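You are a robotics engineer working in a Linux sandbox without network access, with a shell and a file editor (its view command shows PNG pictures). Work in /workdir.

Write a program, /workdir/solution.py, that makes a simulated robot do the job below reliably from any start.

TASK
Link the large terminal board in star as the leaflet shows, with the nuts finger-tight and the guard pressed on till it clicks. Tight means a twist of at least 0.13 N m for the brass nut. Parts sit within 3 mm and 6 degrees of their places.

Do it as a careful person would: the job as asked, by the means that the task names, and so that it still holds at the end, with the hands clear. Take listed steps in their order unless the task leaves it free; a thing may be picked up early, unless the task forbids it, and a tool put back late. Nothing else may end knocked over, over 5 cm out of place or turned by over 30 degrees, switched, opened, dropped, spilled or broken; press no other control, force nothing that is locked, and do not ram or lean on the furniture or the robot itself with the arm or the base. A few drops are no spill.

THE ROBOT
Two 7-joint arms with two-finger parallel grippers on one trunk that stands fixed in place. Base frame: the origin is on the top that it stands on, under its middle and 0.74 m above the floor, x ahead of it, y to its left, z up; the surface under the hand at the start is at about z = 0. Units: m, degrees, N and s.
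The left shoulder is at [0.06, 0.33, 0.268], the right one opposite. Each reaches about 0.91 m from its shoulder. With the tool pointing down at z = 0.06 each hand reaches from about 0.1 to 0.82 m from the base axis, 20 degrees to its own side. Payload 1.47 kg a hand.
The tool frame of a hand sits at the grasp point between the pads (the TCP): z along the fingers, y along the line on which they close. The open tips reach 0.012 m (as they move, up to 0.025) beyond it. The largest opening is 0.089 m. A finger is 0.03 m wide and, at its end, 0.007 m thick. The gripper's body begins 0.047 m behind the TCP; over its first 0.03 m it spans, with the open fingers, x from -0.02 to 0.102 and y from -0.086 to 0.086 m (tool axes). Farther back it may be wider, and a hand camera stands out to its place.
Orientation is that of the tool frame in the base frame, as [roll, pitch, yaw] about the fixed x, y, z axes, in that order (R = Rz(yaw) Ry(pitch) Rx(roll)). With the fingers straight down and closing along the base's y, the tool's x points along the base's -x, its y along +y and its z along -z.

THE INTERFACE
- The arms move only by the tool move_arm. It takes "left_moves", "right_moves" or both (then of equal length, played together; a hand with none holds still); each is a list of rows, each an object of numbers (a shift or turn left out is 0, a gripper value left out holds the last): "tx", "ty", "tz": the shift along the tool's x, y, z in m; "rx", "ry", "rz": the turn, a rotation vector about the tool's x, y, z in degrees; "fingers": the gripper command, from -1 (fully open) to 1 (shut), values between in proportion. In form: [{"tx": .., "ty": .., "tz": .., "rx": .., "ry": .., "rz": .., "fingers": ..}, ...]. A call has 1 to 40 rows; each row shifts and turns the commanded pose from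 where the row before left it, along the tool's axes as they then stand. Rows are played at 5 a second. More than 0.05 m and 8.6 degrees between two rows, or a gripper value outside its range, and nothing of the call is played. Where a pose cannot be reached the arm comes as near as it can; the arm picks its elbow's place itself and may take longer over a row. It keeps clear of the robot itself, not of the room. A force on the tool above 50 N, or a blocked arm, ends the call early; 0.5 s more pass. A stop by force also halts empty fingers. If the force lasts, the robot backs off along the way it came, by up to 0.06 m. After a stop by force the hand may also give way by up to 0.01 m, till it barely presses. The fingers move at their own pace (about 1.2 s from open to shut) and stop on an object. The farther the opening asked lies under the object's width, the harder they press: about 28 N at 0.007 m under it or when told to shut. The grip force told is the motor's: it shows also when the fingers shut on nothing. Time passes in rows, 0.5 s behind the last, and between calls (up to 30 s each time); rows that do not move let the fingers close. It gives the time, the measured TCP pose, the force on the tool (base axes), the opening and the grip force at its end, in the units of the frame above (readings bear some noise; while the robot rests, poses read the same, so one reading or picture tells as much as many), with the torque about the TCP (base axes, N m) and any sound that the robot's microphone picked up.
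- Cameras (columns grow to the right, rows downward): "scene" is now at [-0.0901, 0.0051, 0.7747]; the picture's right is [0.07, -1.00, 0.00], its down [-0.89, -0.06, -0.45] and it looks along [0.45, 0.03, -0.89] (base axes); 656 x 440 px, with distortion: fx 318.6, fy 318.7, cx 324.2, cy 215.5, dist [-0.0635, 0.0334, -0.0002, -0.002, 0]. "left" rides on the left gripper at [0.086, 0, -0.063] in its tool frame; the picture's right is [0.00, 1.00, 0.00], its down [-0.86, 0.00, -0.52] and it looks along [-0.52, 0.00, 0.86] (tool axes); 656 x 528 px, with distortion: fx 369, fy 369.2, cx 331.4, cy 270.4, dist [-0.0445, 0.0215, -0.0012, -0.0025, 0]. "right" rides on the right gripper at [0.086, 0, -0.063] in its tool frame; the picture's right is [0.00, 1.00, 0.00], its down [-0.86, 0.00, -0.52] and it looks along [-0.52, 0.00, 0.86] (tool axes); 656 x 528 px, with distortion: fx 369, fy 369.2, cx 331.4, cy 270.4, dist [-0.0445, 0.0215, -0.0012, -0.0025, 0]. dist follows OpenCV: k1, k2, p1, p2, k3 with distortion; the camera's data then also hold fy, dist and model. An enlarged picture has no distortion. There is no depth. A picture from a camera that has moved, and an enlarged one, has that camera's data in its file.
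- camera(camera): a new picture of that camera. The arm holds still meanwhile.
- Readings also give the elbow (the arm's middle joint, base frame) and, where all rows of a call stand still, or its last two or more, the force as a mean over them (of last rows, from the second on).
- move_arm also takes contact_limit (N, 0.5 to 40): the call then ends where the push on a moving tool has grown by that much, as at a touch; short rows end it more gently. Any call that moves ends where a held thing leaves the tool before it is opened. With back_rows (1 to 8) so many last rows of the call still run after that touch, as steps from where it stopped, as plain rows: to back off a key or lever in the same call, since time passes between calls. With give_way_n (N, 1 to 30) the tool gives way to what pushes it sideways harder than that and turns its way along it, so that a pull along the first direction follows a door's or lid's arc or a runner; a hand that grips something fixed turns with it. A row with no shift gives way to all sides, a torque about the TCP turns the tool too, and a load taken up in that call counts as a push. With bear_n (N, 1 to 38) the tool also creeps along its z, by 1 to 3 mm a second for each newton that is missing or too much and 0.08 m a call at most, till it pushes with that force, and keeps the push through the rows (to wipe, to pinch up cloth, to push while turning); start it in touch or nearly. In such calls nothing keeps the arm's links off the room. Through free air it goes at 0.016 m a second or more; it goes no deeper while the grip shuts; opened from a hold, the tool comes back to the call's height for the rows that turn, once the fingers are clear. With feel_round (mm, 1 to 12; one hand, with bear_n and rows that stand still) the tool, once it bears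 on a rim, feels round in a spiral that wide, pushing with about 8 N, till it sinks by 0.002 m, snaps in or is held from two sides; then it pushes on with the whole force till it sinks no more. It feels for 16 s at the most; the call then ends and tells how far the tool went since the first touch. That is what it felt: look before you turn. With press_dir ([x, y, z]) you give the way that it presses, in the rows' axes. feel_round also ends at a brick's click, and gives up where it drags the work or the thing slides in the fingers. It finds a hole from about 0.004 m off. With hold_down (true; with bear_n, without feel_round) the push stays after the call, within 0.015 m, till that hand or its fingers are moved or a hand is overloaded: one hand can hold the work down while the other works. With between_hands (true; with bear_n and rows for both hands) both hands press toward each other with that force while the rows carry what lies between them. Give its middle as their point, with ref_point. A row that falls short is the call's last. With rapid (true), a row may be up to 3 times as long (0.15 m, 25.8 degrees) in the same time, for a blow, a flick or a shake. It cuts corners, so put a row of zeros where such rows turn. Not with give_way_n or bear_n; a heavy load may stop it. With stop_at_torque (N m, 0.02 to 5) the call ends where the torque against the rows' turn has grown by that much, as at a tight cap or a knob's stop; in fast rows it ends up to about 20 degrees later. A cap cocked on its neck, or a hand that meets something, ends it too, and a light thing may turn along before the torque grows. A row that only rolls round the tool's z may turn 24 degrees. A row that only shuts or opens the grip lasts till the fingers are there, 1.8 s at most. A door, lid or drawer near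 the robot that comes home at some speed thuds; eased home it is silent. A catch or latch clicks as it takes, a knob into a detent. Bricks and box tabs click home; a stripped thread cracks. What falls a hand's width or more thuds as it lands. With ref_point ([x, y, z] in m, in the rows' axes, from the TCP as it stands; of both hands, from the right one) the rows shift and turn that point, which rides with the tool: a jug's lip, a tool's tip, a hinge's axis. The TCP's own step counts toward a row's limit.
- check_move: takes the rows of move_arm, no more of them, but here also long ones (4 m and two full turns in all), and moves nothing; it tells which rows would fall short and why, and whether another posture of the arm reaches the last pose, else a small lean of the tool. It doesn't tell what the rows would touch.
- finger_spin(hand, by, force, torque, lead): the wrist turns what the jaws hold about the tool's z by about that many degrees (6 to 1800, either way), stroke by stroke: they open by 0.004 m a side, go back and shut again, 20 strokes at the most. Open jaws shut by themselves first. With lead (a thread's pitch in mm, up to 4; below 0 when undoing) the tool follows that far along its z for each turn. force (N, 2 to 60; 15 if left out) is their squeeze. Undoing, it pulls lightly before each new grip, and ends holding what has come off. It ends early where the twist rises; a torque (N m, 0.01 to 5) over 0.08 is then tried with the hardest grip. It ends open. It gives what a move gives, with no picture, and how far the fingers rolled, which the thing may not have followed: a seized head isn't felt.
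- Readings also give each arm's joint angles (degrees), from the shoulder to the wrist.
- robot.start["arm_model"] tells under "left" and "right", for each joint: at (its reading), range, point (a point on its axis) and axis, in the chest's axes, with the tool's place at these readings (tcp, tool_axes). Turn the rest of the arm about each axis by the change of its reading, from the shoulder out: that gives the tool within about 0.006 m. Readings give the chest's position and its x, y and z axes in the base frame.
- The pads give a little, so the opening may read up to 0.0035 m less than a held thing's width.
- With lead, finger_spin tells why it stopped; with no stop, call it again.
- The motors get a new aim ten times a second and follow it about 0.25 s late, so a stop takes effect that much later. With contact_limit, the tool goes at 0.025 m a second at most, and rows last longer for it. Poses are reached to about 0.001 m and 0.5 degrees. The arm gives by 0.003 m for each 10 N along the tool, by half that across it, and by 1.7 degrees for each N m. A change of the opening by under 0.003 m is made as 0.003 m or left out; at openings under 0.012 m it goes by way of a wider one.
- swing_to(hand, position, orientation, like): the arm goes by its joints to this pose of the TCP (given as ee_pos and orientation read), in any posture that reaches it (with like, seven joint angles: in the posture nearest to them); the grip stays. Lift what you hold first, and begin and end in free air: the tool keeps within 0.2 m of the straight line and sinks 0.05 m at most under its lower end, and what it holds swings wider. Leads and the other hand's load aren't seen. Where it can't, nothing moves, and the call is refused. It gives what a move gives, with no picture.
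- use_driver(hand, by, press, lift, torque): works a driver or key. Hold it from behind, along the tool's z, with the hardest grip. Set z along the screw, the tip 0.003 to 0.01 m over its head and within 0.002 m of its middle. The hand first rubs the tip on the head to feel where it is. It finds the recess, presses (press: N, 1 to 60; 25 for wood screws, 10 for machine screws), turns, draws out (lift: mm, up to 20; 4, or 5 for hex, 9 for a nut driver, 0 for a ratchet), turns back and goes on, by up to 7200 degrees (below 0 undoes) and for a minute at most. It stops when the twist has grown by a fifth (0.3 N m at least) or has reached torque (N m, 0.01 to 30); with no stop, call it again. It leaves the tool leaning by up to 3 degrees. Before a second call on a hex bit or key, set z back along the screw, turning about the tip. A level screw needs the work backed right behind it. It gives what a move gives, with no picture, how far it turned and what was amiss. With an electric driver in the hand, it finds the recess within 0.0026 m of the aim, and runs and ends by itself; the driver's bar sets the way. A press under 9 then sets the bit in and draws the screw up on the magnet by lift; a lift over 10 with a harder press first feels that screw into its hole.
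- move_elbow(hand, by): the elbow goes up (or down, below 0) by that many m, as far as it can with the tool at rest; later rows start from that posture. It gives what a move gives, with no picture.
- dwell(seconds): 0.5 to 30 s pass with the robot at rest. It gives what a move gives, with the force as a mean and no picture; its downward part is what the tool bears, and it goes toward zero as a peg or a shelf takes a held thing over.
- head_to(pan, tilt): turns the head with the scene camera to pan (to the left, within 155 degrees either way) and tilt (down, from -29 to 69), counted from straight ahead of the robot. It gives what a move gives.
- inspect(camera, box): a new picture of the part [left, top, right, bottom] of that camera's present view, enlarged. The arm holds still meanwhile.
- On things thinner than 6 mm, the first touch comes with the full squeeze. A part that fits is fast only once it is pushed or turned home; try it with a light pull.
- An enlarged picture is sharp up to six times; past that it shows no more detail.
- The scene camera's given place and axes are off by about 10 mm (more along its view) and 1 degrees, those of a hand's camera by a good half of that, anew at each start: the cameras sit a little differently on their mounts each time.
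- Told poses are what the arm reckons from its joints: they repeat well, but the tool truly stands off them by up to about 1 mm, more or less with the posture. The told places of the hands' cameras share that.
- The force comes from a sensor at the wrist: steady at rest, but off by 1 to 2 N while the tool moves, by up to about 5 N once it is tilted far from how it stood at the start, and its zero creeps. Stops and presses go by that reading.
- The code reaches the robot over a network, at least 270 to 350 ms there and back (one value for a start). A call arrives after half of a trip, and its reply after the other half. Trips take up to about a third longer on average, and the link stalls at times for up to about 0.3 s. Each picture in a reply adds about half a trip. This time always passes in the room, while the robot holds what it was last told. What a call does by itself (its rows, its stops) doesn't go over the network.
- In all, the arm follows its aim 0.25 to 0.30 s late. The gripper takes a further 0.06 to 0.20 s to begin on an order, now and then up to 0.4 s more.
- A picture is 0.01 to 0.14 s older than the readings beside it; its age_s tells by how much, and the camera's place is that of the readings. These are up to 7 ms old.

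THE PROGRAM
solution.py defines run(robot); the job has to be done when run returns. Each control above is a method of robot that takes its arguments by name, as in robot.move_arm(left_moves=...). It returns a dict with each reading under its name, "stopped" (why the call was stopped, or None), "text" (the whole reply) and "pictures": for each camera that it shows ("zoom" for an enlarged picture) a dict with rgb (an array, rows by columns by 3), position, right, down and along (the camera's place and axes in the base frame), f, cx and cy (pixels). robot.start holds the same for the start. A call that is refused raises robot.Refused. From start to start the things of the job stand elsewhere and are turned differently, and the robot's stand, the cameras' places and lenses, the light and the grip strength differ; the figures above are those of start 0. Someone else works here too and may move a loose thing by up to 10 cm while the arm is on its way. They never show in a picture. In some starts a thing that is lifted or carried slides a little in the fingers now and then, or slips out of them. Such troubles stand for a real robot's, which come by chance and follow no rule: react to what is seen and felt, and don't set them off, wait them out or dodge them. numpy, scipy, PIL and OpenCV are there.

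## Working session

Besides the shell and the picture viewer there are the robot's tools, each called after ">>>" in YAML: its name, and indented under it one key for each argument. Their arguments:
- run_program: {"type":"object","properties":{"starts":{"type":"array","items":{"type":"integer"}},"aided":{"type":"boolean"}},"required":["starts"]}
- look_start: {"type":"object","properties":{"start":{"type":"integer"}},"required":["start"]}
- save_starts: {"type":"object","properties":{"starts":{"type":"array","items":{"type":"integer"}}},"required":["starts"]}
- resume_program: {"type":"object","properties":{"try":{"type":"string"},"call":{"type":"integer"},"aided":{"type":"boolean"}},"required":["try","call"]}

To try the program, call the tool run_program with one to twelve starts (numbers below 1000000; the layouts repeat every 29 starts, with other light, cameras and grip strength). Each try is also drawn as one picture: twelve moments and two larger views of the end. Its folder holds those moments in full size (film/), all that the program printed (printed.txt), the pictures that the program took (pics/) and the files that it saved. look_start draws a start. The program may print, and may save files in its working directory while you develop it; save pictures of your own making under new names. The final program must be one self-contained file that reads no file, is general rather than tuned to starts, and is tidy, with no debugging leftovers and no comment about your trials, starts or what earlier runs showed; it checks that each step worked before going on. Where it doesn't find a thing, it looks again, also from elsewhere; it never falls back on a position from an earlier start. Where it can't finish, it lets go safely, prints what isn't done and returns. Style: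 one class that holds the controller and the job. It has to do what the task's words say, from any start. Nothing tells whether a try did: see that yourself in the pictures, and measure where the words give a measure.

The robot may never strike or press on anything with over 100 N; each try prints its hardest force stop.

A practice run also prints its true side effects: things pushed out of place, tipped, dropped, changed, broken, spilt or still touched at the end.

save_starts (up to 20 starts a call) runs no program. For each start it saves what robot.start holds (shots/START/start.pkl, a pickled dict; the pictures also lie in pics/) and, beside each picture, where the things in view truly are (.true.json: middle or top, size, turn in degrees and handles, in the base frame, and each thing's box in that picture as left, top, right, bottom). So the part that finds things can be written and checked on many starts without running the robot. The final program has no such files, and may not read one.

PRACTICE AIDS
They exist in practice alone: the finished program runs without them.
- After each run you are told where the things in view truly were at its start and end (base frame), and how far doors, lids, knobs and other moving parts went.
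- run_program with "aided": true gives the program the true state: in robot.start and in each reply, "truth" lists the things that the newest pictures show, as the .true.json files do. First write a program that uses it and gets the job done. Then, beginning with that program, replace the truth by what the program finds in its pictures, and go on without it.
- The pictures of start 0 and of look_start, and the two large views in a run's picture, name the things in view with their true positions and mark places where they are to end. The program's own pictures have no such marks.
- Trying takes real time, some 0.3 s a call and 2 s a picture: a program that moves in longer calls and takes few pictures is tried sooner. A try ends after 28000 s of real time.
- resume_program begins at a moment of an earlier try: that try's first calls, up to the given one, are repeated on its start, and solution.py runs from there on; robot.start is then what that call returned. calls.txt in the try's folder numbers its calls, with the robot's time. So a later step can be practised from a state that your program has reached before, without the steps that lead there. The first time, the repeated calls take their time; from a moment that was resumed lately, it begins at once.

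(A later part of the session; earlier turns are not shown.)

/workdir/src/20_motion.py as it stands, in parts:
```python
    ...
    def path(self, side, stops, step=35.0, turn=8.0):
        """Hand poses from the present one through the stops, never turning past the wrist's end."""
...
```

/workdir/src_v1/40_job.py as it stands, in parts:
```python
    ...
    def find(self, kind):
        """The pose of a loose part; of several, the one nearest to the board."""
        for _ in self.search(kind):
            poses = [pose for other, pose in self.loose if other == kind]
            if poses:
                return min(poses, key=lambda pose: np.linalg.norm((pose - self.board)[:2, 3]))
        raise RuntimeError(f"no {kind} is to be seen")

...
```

>>> run_program:
  starts: [1000,1003,1006,1009,1012,1015,1018,1021,1024,1027,1030,1033]

```text
start 1000: the program ran to its end; ended at 988 s after 253 calls; force stops 0; side effects: none; picture: runs/036_start1000/film.png
truly, at the start (base frame, m): star link middle [0.34, 0.26, 0.018], turned 0.0 degrees; phase barrier middle [0.295, -0.152, 0.03], turned -90.0 degrees; phase barrier middle [0.295, -0.208, 0.03], turned -90.0 degrees; brass nut middle [0.495, 0.41, 0.005], turned 31.0 degrees; brass nut middle [0.464, 0.187, 0.005], turned -36.0 degrees; brass nut middle [0.334, 0.399, 0.005], turned 9.0 degrees; finger guard middle [0.53, 0.005, 0.016], turned 19.0 degrees
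truly, at the end (base frame, m): star link middle [0.383, 0.05, 0.046], turned -90.0 degrees; phase barrier middle [0.335, 0.072, 0.06], turned -90.0 degrees; phase barrier middle [0.335, 0.028, 0.06], turned -90.0 degrees; brass nut middle [0.382, 0.005, 0.052], turned -78.0 degrees; brass nut middle [0.382, 0.095, 0.052], turned -139.0 degrees; brass nut middle [0.382, 0.05, 0.052], turned -78.0 degrees; finger guard middle [0.382, 0.05, 0.052], turned 89.0 degrees
The board is linked in star.

start 1003: the program ran to its end; ended at 1051 s after 291 calls; force stops 0; side effects: none; picture: runs/036_start1003/film.png
truly, at the start (base frame, m): star link middle [0.34, 0.26, 0.018], turned 0.0 degrees; phase barrier middle [0.295, -0.152, 0.03], turned -90.0 degrees; phase barrier middle [0.295, -0.208, 0.03], turned -90.0 degrees; brass nut middle [0.183, 0.055, 0.005], turned -43.0 degrees; brass nut middle [0.252, 0.249, 0.005], turned -70.0 degrees; brass nut middle [0.388, 0.323, 0.005], turned 96.0 degrees; finger guard middle [0.41, -0.152, 0.016], turned 45.0 degrees; leaflet middle [0.595, -0.061, 0.133], turned -90.0 degrees
truly, at the end (base frame, m): star link middle [0.383, 0.05, 0.046], turned -90.0 degrees; phase barrier middle [0.335, 0.073, 0.06], turned -90.0 degrees; phase barrier middle [0.335, 0.028, 0.06], turned -90.0 degrees; brass nut middle [0.382, 0.095, 0.052], turned -18.0 degrees; brass nut middle [0.382, 0.05, 0.052], turned -137.0 degrees; brass nut middle [0.382, 0.005, 0.052], turned -19.0 degrees; finger guard middle [0.382, 0.05, 0.052], turned 90.0 degrees
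The board is linked in star.

start 1006: the program ran to its end; ended at 1002 s after 252 calls; force stops 0; side effects: none; picture: runs/036_start1006/film.png
truly, at the start (base frame, m): star link middle [0.24, 0.16, 0.018], turned 0.0 degrees; phase barrier middle [0.195, -0.252, 0.03], turned -90.0 degrees; phase barrier middle [0.195, -0.308, 0.03], turned -90.0 degrees; brass nut middle [0.354, 0.139, 0.005], turned -48.0 degrees; brass nut middle [0.281, 0.212, 0.005], turned 165.0 degrees; brass nut middle [0.209, 0.114, 0.005], turned -42.0 degrees; finger guard middle [0.344, -0.334, 0.016], turned 157.0 degrees; leaflet middle [0.528, -0.006, 0.133], turned -86.0 degrees
truly, at the end (base frame, m): star link middle [0.283, -0.05, 0.046], turned -90.0 degrees; phase barrier middle [0.235, -0.028, 0.06], turned -90.0 degrees; phase barrier middle [0.235, -0.073, 0.06], turned -90.0 degrees; brass nut middle [0.282, -0.05, 0.052], turned 163.0 degrees; brass nut middle [0.282, -0.095, 0.052], turned 162.0 degrees; brass nut middle [0.282, -0.005, 0.052], turned 161.0 degrees; finger guard middle [0.282, -0.05, 0.052], turned -90.0 degrees
The board is linked in star.

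start 1009: the program ran to its end; ended at 974 s after 253 calls; force stops 0; side effects: none; picture: runs/036_start1009/film.png
truly, at the start (base frame, m): star link middle [0.29, 0.16, 0.018], turned 0.0 degrees; phase barrier middle [0.245, -0.252, 0.03], turned -90.0 degrees; phase barrier middle [0.245, -0.308, 0.03], turned -90.0 degrees; brass nut middle [0.533, 0.055, 0.005], turned -170.0 degrees; brass nut middle [0.488, 0.064, 0.005], turned -73.0 degrees; brass nut middle [0.297, 0.291, 0.005], turned 101.0 degrees; finger guard middle [0.145, -0.175, 0.016], turned -60.0 degrees; leaflet middle [0.665, -0.054, 0.133], turned -91.0 degrees
truly, at the end (base frame, m): star link middle [0.332, -0.05, 0.046], turned -90.0 degrees; phase barrier middle [0.285, -0.028, 0.06], turned -90.0 degrees; phase barrier middle [0.285, -0.072, 0.06], turned -90.0 degrees; brass nut middle [0.332, -0.05, 0.052], turned -76.0 degrees; brass nut middle [0.332, -0.005, 0.052], turned -95.0 degrees; brass nut middle [0.333, -0.095, 0.052], turned 102.0 degrees; finger guard middle [0.332, -0.05, 0.052], turned -90.0 degrees
The board is linked in star.

start 1012: the program ran to its end; ended at 1249 s after 375 calls; force stops 0; side effects: none; picture: runs/036_start1012/film.png
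truly, at the start (base frame, m): star link middle [0.34, 0.21, 0.018], turned 0.0 degrees; phase barrier middle [0.295, -0.202, 0.03], turned -90.0 degrees; phase barrier middle [0.295, -0.258, 0.03], turned -90.0 degrees; brass nut middle [0.194, 0.213, 0.005], turned -70.0 degrees; brass nut middle [0.221, 0.062, 0.005], turned 103.0 degrees; brass nut middle [0.538, 0.051, 0.005], turned -78.0 degrees; finger guard middle [0.41, -0.288, 0.016], turned -137.0 degrees; leaflet middle [0.702, 0.082, 0.133], turned -89.0 degrees
truly, at the end (base frame, m): star link middle [0.383, 0.0, 0.046], turned -90.0 degrees; phase barrier middle [0.335, 0.023, 0.06], turned -90.0 degrees; phase barrier middle [0.335, -0.022, 0.06], turned -90.0 degrees; brass nut middle [0.382, -0.045, 0.052], turned -170.0 degrees; brass nut middle [0.382, 0.045, 0.052], turned 64.0 degrees; brass nut middle [0.382, 0.0, 0.052], turned -77.0 degrees; finger guard middle [0.383, 0.0, 0.052], turned -89.0 degrees
The board is linked in star.

start 1015: the program ran to its end; ended at 1030 s after 254 calls; force stops 0; side effects: none; picture: runs/036_start1015/film.png
truly, at the start (base frame, m): star link middle [0.34, 0.21, 0.018], turned 0.0 degrees; phase barrier middle [0.295, -0.202, 0.03], turned -90.0 degrees; phase barrier middle [0.295, -0.258, 0.03], turned -90.0 degrees; brass nut middle [0.169, 0.073, 0.005], turned -92.0 degrees; brass nut middle [0.417, 0.145, 0.005], turned 162.0 degrees; brass nut middle [0.293, 0.428, 0.005], turned 112.0 degrees; finger guard middle [0.42, -0.245, 0.016], turned 51.0 degrees; leaflet middle [0.633, -0.106, 0.133], turned -97.0 degrees
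truly, at the end (base frame, m): star link middle [0.383, 0.001, 0.046], turned -90.0 degrees; phase barrier middle [0.335, 0.022, 0.06], turned -90.0 degrees; phase barrier middle [0.335, -0.023, 0.06], turned -90.0 degrees; brass nut middle [0.382, 0.0, 0.052], turned -78.0 degrees; brass nut middle [0.382, 0.045, 0.052], turned -32.0 degrees; brass nut middle [0.382, -0.045, 0.052], turned 41.0 degrees; finger guard middle [0.383, 0.0, 0.052], turned 90.0 degrees
The board is linked in star.

start 1018: the program ran to its end; ended at 1057 s after 303 calls; force stops 0; side effects: none; picture: runs/036_start1018/film.png
truly, at the start (base frame, m): star link middle [0.29, 0.11, 0.018], turned 0.0 degrees; phase barrier middle [0.245, -0.302, 0.03], turned -90.0 degrees; phase barrier middle [0.245, -0.358, 0.03], turned -90.0 degrees; brass nut middle [0.265, 0.196, 0.005], turned 107.0 degrees; brass nut middle [0.341, 0.301, 0.005], turned 31.0 degrees; brass nut middle [0.214, 0.162, 0.005], turned 124.0 degrees; finger guard middle [0.225, -0.445, 0.016], turned -13.0 degrees; leaflet middle [0.568, -0.02, 0.133], turned -73.0 degrees
truly, at the end (base frame, m): star link middle [0.333, -0.099, 0.046], turned -90.0 degrees; phase barrier middle [0.285, -0.077, 0.06], turned -90.0 degrees; phase barrier middle [0.285, -0.123, 0.06], turned -90.0 degrees; brass nut middle [0.332, -0.1, 0.052], turned 104.0 degrees; brass nut middle [0.332, -0.145, 0.052], turned -18.0 degrees; brass nut middle [0.332, -0.055, 0.052], turned -137.0 degrees; finger guard middle [0.332, -0.1, 0.052], turned 90.0 degrees
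The board is linked in star.

start 1021: the program ran to its end; ended at 1177 s after 332 calls; force stops 0; side effects: none; picture: runs/036_start1021/film.png
truly, at the start (base frame, m): star link middle [0.24, 0.11, 0.018], turned 0.0 degrees; phase barrier middle [0.195, -0.302, 0.03], turned -90.0 degrees; phase barrier middle [0.195, -0.358, 0.03], turned -90.0 degrees; brass nut middle [0.188, 0.05, 0.005], turned -31.0 degrees; brass nut middle [0.42, -0.011, 0.005], turned -6.0 degrees; brass nut middle [0.082, 0.058, 0.005], turned 110.0 degrees; finger guard middle [0.425, -0.249, 0.016], turned 56.0 degrees; leaflet middle [0.601, -0.041, 0.133], turned -94.0 degrees
truly, at the end (base frame, m): star link middle [0.282, -0.101, 0.046], turned -90.0 degrees; phase barrier middle [0.235, -0.077, 0.06], turned -90.0 degrees; phase barrier middle [0.235, -0.122, 0.06], turned -90.0 degrees; brass nut middle [0.283, -0.055, 0.052], turned 118.0 degrees; brass nut middle [0.283, -0.1, 0.052], turned 43.0 degrees; brass nut middle [0.283, -0.145, 0.052], turned -18.0 degrees; finger guard middle [0.282, -0.1, 0.052], turned -89.0 degrees
The board is linked in star.

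start 1024: the program ran to its end; ended at 998 s after 271 calls; force stops 0; side effects: none; picture: runs/036_start1024/film.png
truly, at the start (base frame, m): star link middle [0.19, 0.21, 0.018], turned 0.0 degrees; phase barrier middle [0.145, -0.202, 0.03], turned -90.0 degrees; phase barrier middle [0.145, -0.258, 0.03], turned -90.0 degrees; brass nut middle [0.294, 0.277, 0.005], turned -85.0 degrees; brass nut middle [0.322, 0.164, 0.005], turned 100.0 degrees; brass nut middle [0.204, 0.318, 0.005], turned 70.0 degrees; finger guard middle [0.039, -0.151, 0.016], turned -152.0 degrees; leaflet middle [0.508, 0.113, 0.133], turned -89.0 degrees
truly, at the end (base frame, m): star link middle [0.233, 0.001, 0.046], turned -90.0 degrees; phase barrier middle [0.185, 0.023, 0.06], turned -90.0 degrees; phase barrier middle [0.185, -0.023, 0.06], turned -90.0 degrees; brass nut middle [0.232, 0.0, 0.052], turned 162.0 degrees; brass nut middle [0.233, 0.045, 0.052], turned 102.0 degrees; brass nut middle [0.232, -0.045, 0.052], turned -19.0 degrees; finger guard middle [0.232, 0.0, 0.052], turned -91.0 degrees
The board is linked in star.

start 1027: the program ran to its end; ended at 1083 s after 263 calls; force stops 0; side effects: none; picture: runs/036_start1027/film.png
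truly, at the start (base frame, m): star link middle [0.29, 0.16, 0.018], turned 0.0 degrees; phase barrier middle [0.245, -0.252, 0.03], turned -90.0 degrees; phase barrier middle [0.245, -0.308, 0.03], turned -90.0 degrees; brass nut middle [0.17, -0.119, 0.005], turned -112.0 degrees; brass nut middle [0.302, 0.113, 0.005], turned -120.0 degrees; brass nut middle [0.43, 0.022, 0.005], turned 41.0 degrees; finger guard middle [0.339, -0.359, 0.016], turned -173.0 degrees; leaflet middle [0.617, -0.067, 0.133], turned -104.0 degrees
truly, at the end (base frame, m): star link middle [0.332, -0.049, 0.046], turned -90.0 degrees; phase barrier middle [0.285, -0.028, 0.06], turned -90.0 degrees; phase barrier middle [0.285, -0.073, 0.06], turned -90.0 degrees; brass nut middle [0.332, -0.05, 0.052], turned -176.0 degrees; brass nut middle [0.332, -0.095, 0.052], turned 101.0 degrees; brass nut middle [0.332, -0.005, 0.052], turned -35.0 degrees; finger guard middle [0.332, -0.05, 0.052], turned -90.0 degrees
The board is linked in star.

start 1030: the program ran to its end; ended at 1231 s after 366 calls; force stops 0; side effects: none; picture: runs/036_start1030/film.png
truly, at the start (base frame, m): star link middle [0.34, 0.11, 0.018], turned 0.0 degrees; phase barrier middle [0.295, -0.302, 0.03], turned -90.0 degrees; phase barrier middle [0.295, -0.358, 0.03], turned -90.0 degrees; brass nut middle [0.301, 0.194, 0.005], turned 39.0 degrees; brass nut middle [0.467, 0.058, 0.005], turned 46.0 degrees; brass nut middle [0.38, 0.198, 0.005], turned 130.0 degrees; finger guard middle [0.519, -0.425, 0.016], turned -178.0 degrees; leaflet middle [0.647, -0.131, 0.133], turned -94.0 degrees
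truly, at the end (base frame, m): star link middle [0.382, -0.1, 0.046], turned 90.0 degrees; phase barrier middle [0.335, -0.078, 0.06], turned -90.0 degrees; phase barrier middle [0.335, -0.122, 0.06], turned -90.0 degrees; brass nut middle [0.382, -0.145, 0.052], turned -19.0 degrees; brass nut middle [0.383, -0.055, 0.052], turned 22.0 degrees; brass nut middle [0.383, -0.1, 0.052], turned 42.0 degrees; finger guard middle [0.382, -0.1, 0.052], turned -90.0 degrees
The board is linked in star.

start 1033: the program ran to its end; ended at 995 s after 256 calls; force stops 0; side effects: none; picture: runs/036_start1033/film.png
truly, at the start (base frame, m): star link middle [0.34, 0.11, 0.018], turned 0.0 degrees; phase barrier middle [0.295, -0.302, 0.03], turned -90.0 degrees; phase barrier middle [0.295, -0.358, 0.03], turned -90.0 degrees; brass nut middle [0.427, 0.217, 0.005], turned -45.0 degrees; brass nut middle [0.208, -0.022, 0.005], turned 152.0 degrees; brass nut middle [0.486, 0.036, 0.005], turned -94.0 degrees; finger guard middle [0.472, -0.396, 0.016], turned -99.0 degrees; leaflet middle [0.665, -0.047, 0.133], turned -97.0 degrees
truly, at the end (base frame, m): star link middle [0.382, -0.1, 0.046], turned -90.0 degrees; phase barrier middle [0.335, -0.078, 0.06], turned -90.0 degrees; phase barrier middle [0.335, -0.122, 0.06], turned -90.0 degrees; brass nut middle [0.382, -0.145, 0.052], turned -78.0 degrees; brass nut middle [0.382, -0.055, 0.052], turned 142.0 degrees; brass nut middle [0.382, -0.1, 0.052], turned -137.0 degrees; finger guard middle [0.382, -0.1, 0.052], turned 89.0 degrees
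The board is linked in star.
```

```bash
cd /workdir && ls runs/036_start1012 runs/036_start1012/film && cmp solution.py runs/036_start1012/solution.py && for d in runs/036_*; do echo $d spins $(grep -c finger_spin $d/calls.txt) swings $(grep -c swing_to $d/calls.txt) pics $(ls $d/pics/*.png | wc -l) $(cat $d/printed.txt); done; python3 -c "
import cv2;print(cv2.imread('/workdir/runs/036_start1012/film.png').shape)"
```

```text
runs/036_start1012:
calls.txt
film
film.png
pics
printed.txt
solution.py

runs/036_start1012/film:
00_0s.png
01_43s.png
02_74s.png
03_110s.png
04_159s.png
05_206s.png
06_295s.png
07_377s.png
08_622s.png
09_947s.png
10_1077s.png
11_1249s.png
runs/036_start1000 spins 15 swings 10 pics 57 The board is linked in star.
runs/036_start1003 spins 15 swings 10 pics 69 The board is linked in star.
runs/036_start1006 spins 15 swings 10 pics 57 The board is linked in star.
runs/036_start1009 spins 15 swings 10 pics 57 The board is linked in star.
runs/036_start1012 spins 15 swings 10 pics 93 The board is linked in star.
runs/036_start1015 spins 15 swings 10 pics 57 The board is linked in star.
runs/036_start1018 spins 15 swings 10 pics 75 The board is linked in star.
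runs/036_start1021 spins 15 swings 10 pics 81 The board is linked in star.
runs/036_start1024 spins 15 swings 10 pics 57 The board is linked in star.
runs/036_start1027 spins 15 swings 14 pics 57 The board is linked in star.
runs/036_start1030 spins 15 swings 10 pics 93 The board is linked in star.
runs/036_start1033 spins 15 swings 10 pics 58 The board is linked in star.
(1000, 1280, 3)
```

View /workdir/runs/036_start1012/film.png

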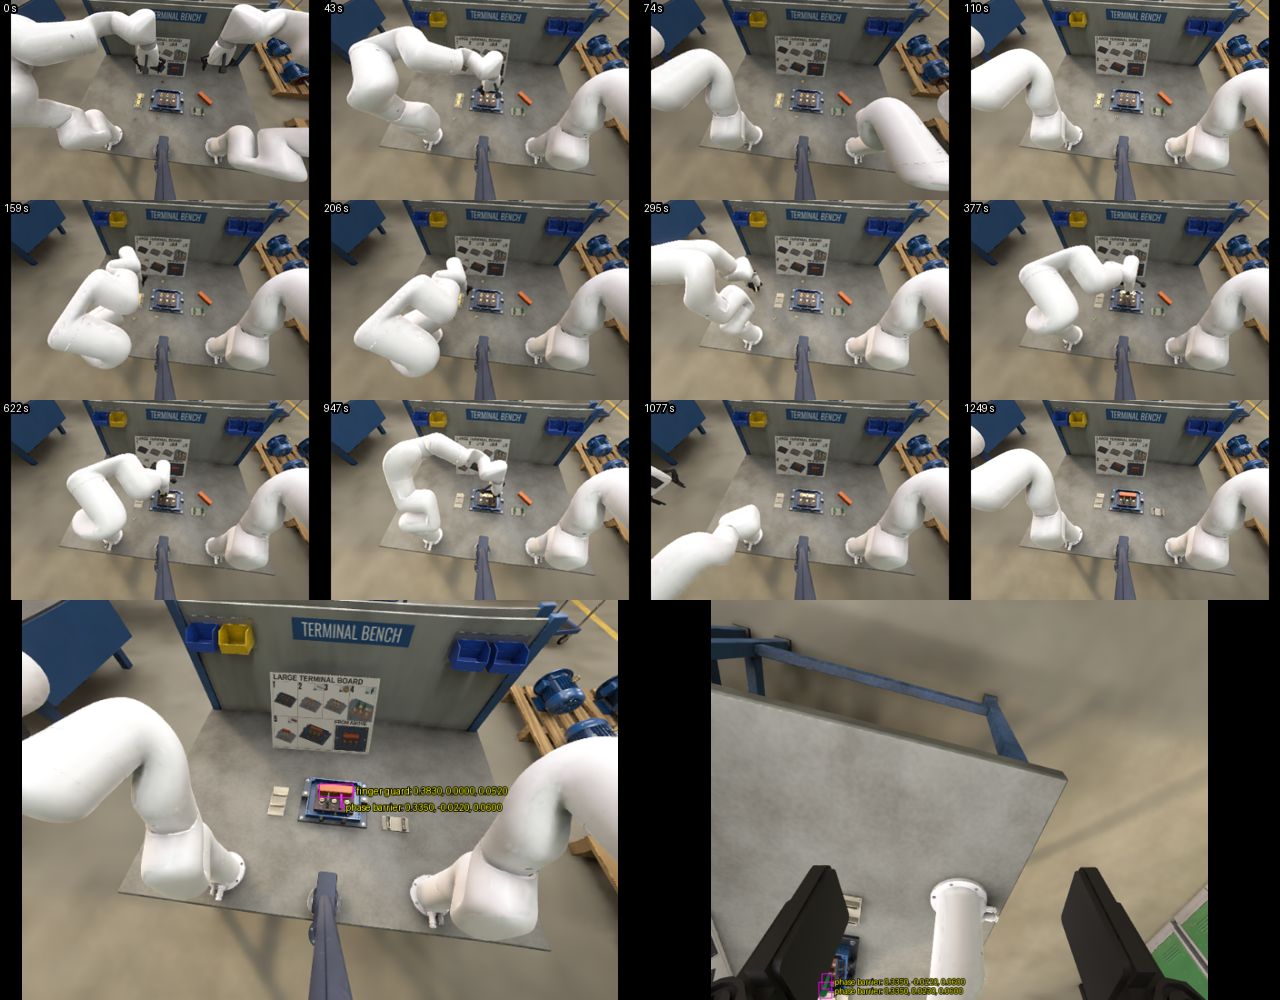

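```bash
cd /workdir && python3 - <<'E'
import glob,os,cv2,numpy as np
def tile(f,t):
    im=cv2.resize(cv2.imread(f),(320,258),interpolation=cv2.INTER_AREA); cv2.putText(im,t,(4,16),0,.5,(0,255,255),2); return im
def mont(ims,out,c=4):
    while len(ims)%c: ims.append(np.zeros_like(ims[0]))
    cv2.imwrite(out,np.vstack([np.hstack(ims[i:i+c]) for i in range(0,len(ims),c)]))
end,rec=[],[]
for d in sorted(glob.glob('runs/036_*')):
    P=sorted(glob.glob(d+'/pics/*.png'),key=lambda f:int(os.path.basename(f).split('_')[0])); s=d[-4:]
    end.append(tile(P[-1],s))
    T={int(l.split()[0]):l.split()[1] for l in open(d+'/calls.txt') if l[0].isdigit()}
    K=['z' if 'zoom' in f else 's' if 'scene' in f else 'h' for f in P]; txt=''.join(K); print(s,txt)
    i=14
    while True:
        i=txt.find('hhhhh',i)
        if i<0: break
        j=i
        while txt[j]=='h': j+=1
        n=int(os.path.basename(P[j]).split('_')[0]); rec.append(tile(P[j],f'{s} t={T.get(n)}')); i=j
mont(end,'tmp/end.png'); mont(rec,'tmp/rec.png')
E
```

```text
1000 shhshhhhhhhhszzzzzzzzhhhhzhzhzhzhzhzhzhzhzhzhzhzhzhzhzhhh
1003 shhshhhhhhhhszzzzzzzzhhhhzhzhzhzhzhzhzhzhzhzhhhhhzhzhzhzhzhzhzhzhzhhh
1006 shhshhhhhhhhszzzzzzzzhhhhzhzhzhzhzhzhzhzhzhzhzhzhzhzhzhhh
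1009 shhshhhhhhhhszzzzzzzzhhhhzhzhzhzhzhzhzhzhzhzhzhzhzhzhzhhh
1012 shhshhhhhhhhszzzzzzzzhhhhhhzhzhzhzhhhhhzhzhzhzhhhhhzhzhzhzhhhzhzhzhzhzhzhzhzhzhzhzhzhzhzhzhhh
1015 shhshhhhhhhhszzzzzzzzhhhhzhzhzhzhzhzhzhzhzhzhzhzhzhzhzhhh
1018 shhshhhhhhhhszzzzzzzzhhhhzhhhhhzhzhzhzhzhzhzhzhzhzhzhzhzhzhzhzhzhzhzhzhhhzh
1021 shhshhhhhhhhszzzzzzzzhhhhzhzhzhzhhhhhzhzhzhzhzhzhzhzhzhzhzhzhzhzhzhhhhhhzhzhzhzhh
1024 shhshhhhhhhhszzzzzzzzhhhhzhzhzhzhzhzhzhzhzhzhzhzhzhzhzhhh
1027 shhshhhhhhhhszzzzzzzzhhhhzhzhzhzhzhzhzhzhzhzhzhzhzhzhzhhh
1030 shhshhhhhhhhszzzzzzzzhhhhhhzhzhzhzhhhzhzhzhzhhhhhzhzhzhzhzhzhzhzhzhzhzhzhzhhhhhzhzhzhzhzhzhhh
1033 shhshhhhhhhhszzzzzzzhzhhhhzhzhzhzhzhzhzhzhzhzhzhzhzhzhzhhh
```

View /workdir/tmp/end.png

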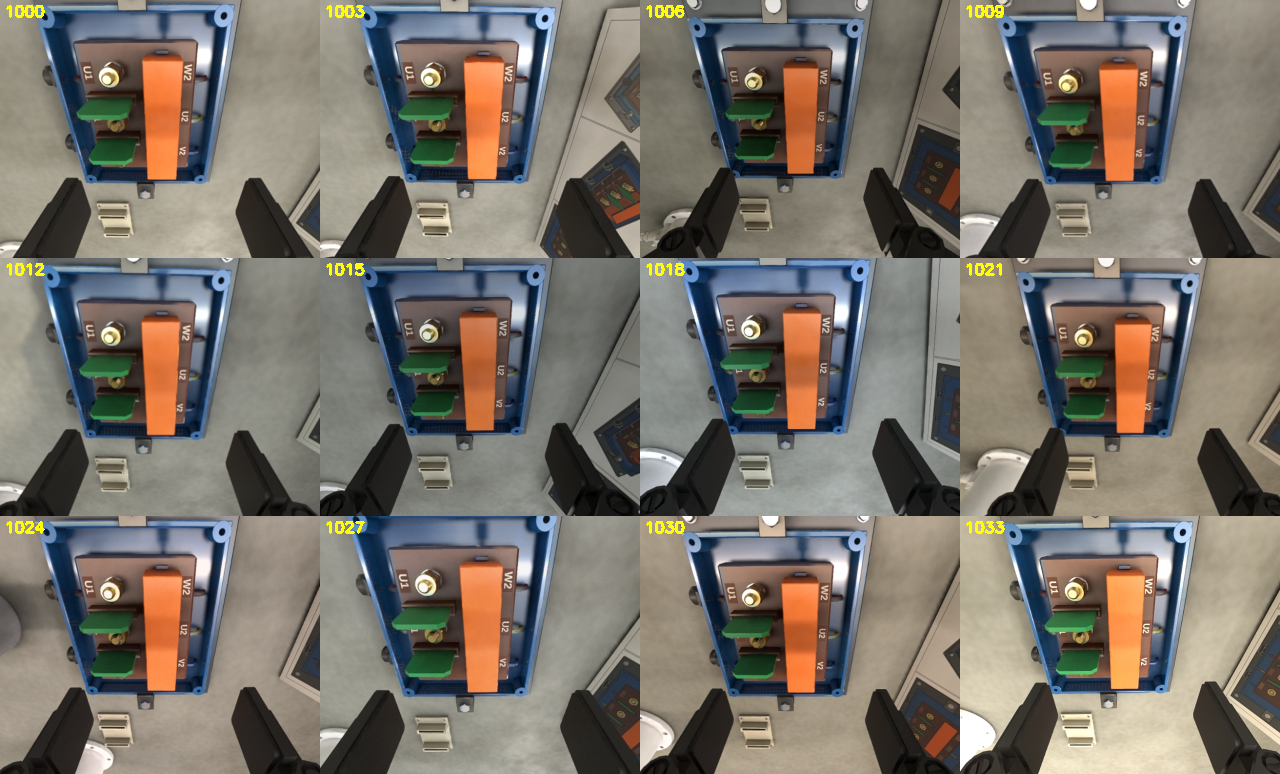

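View /workdir/tmp/rec.png

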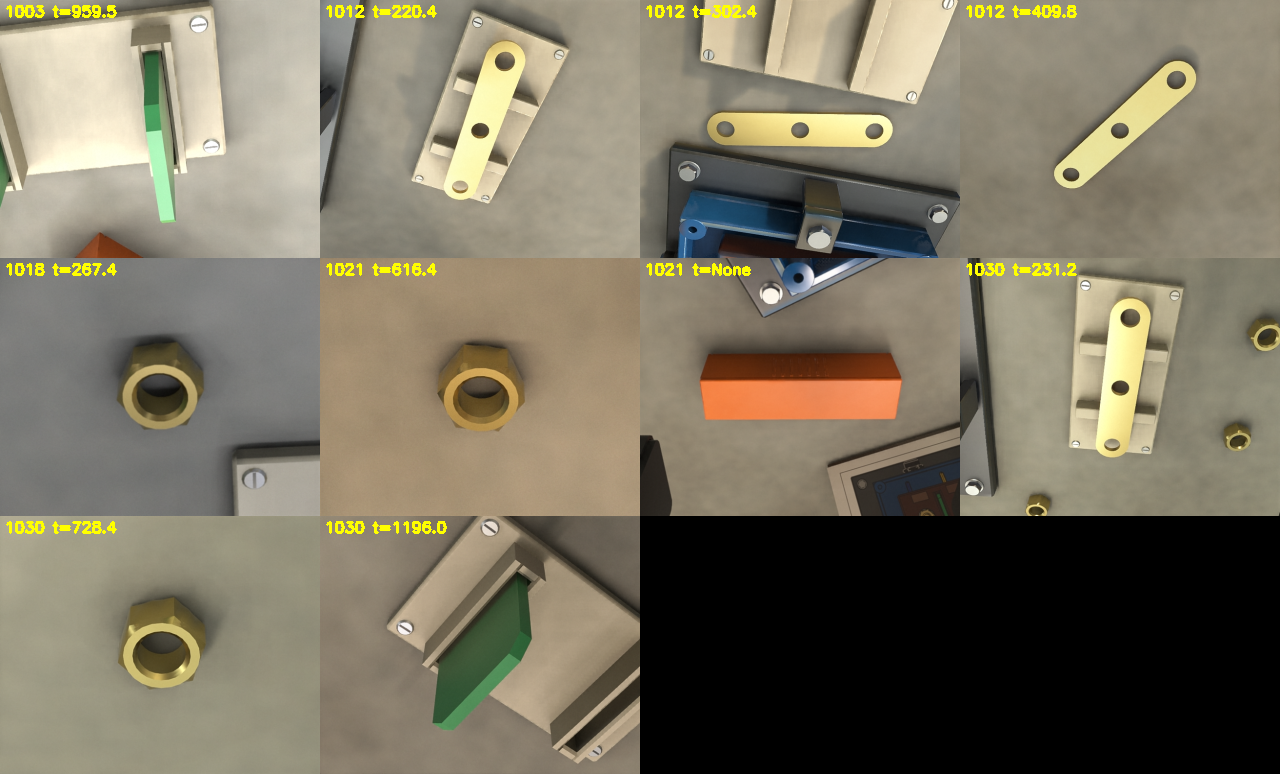

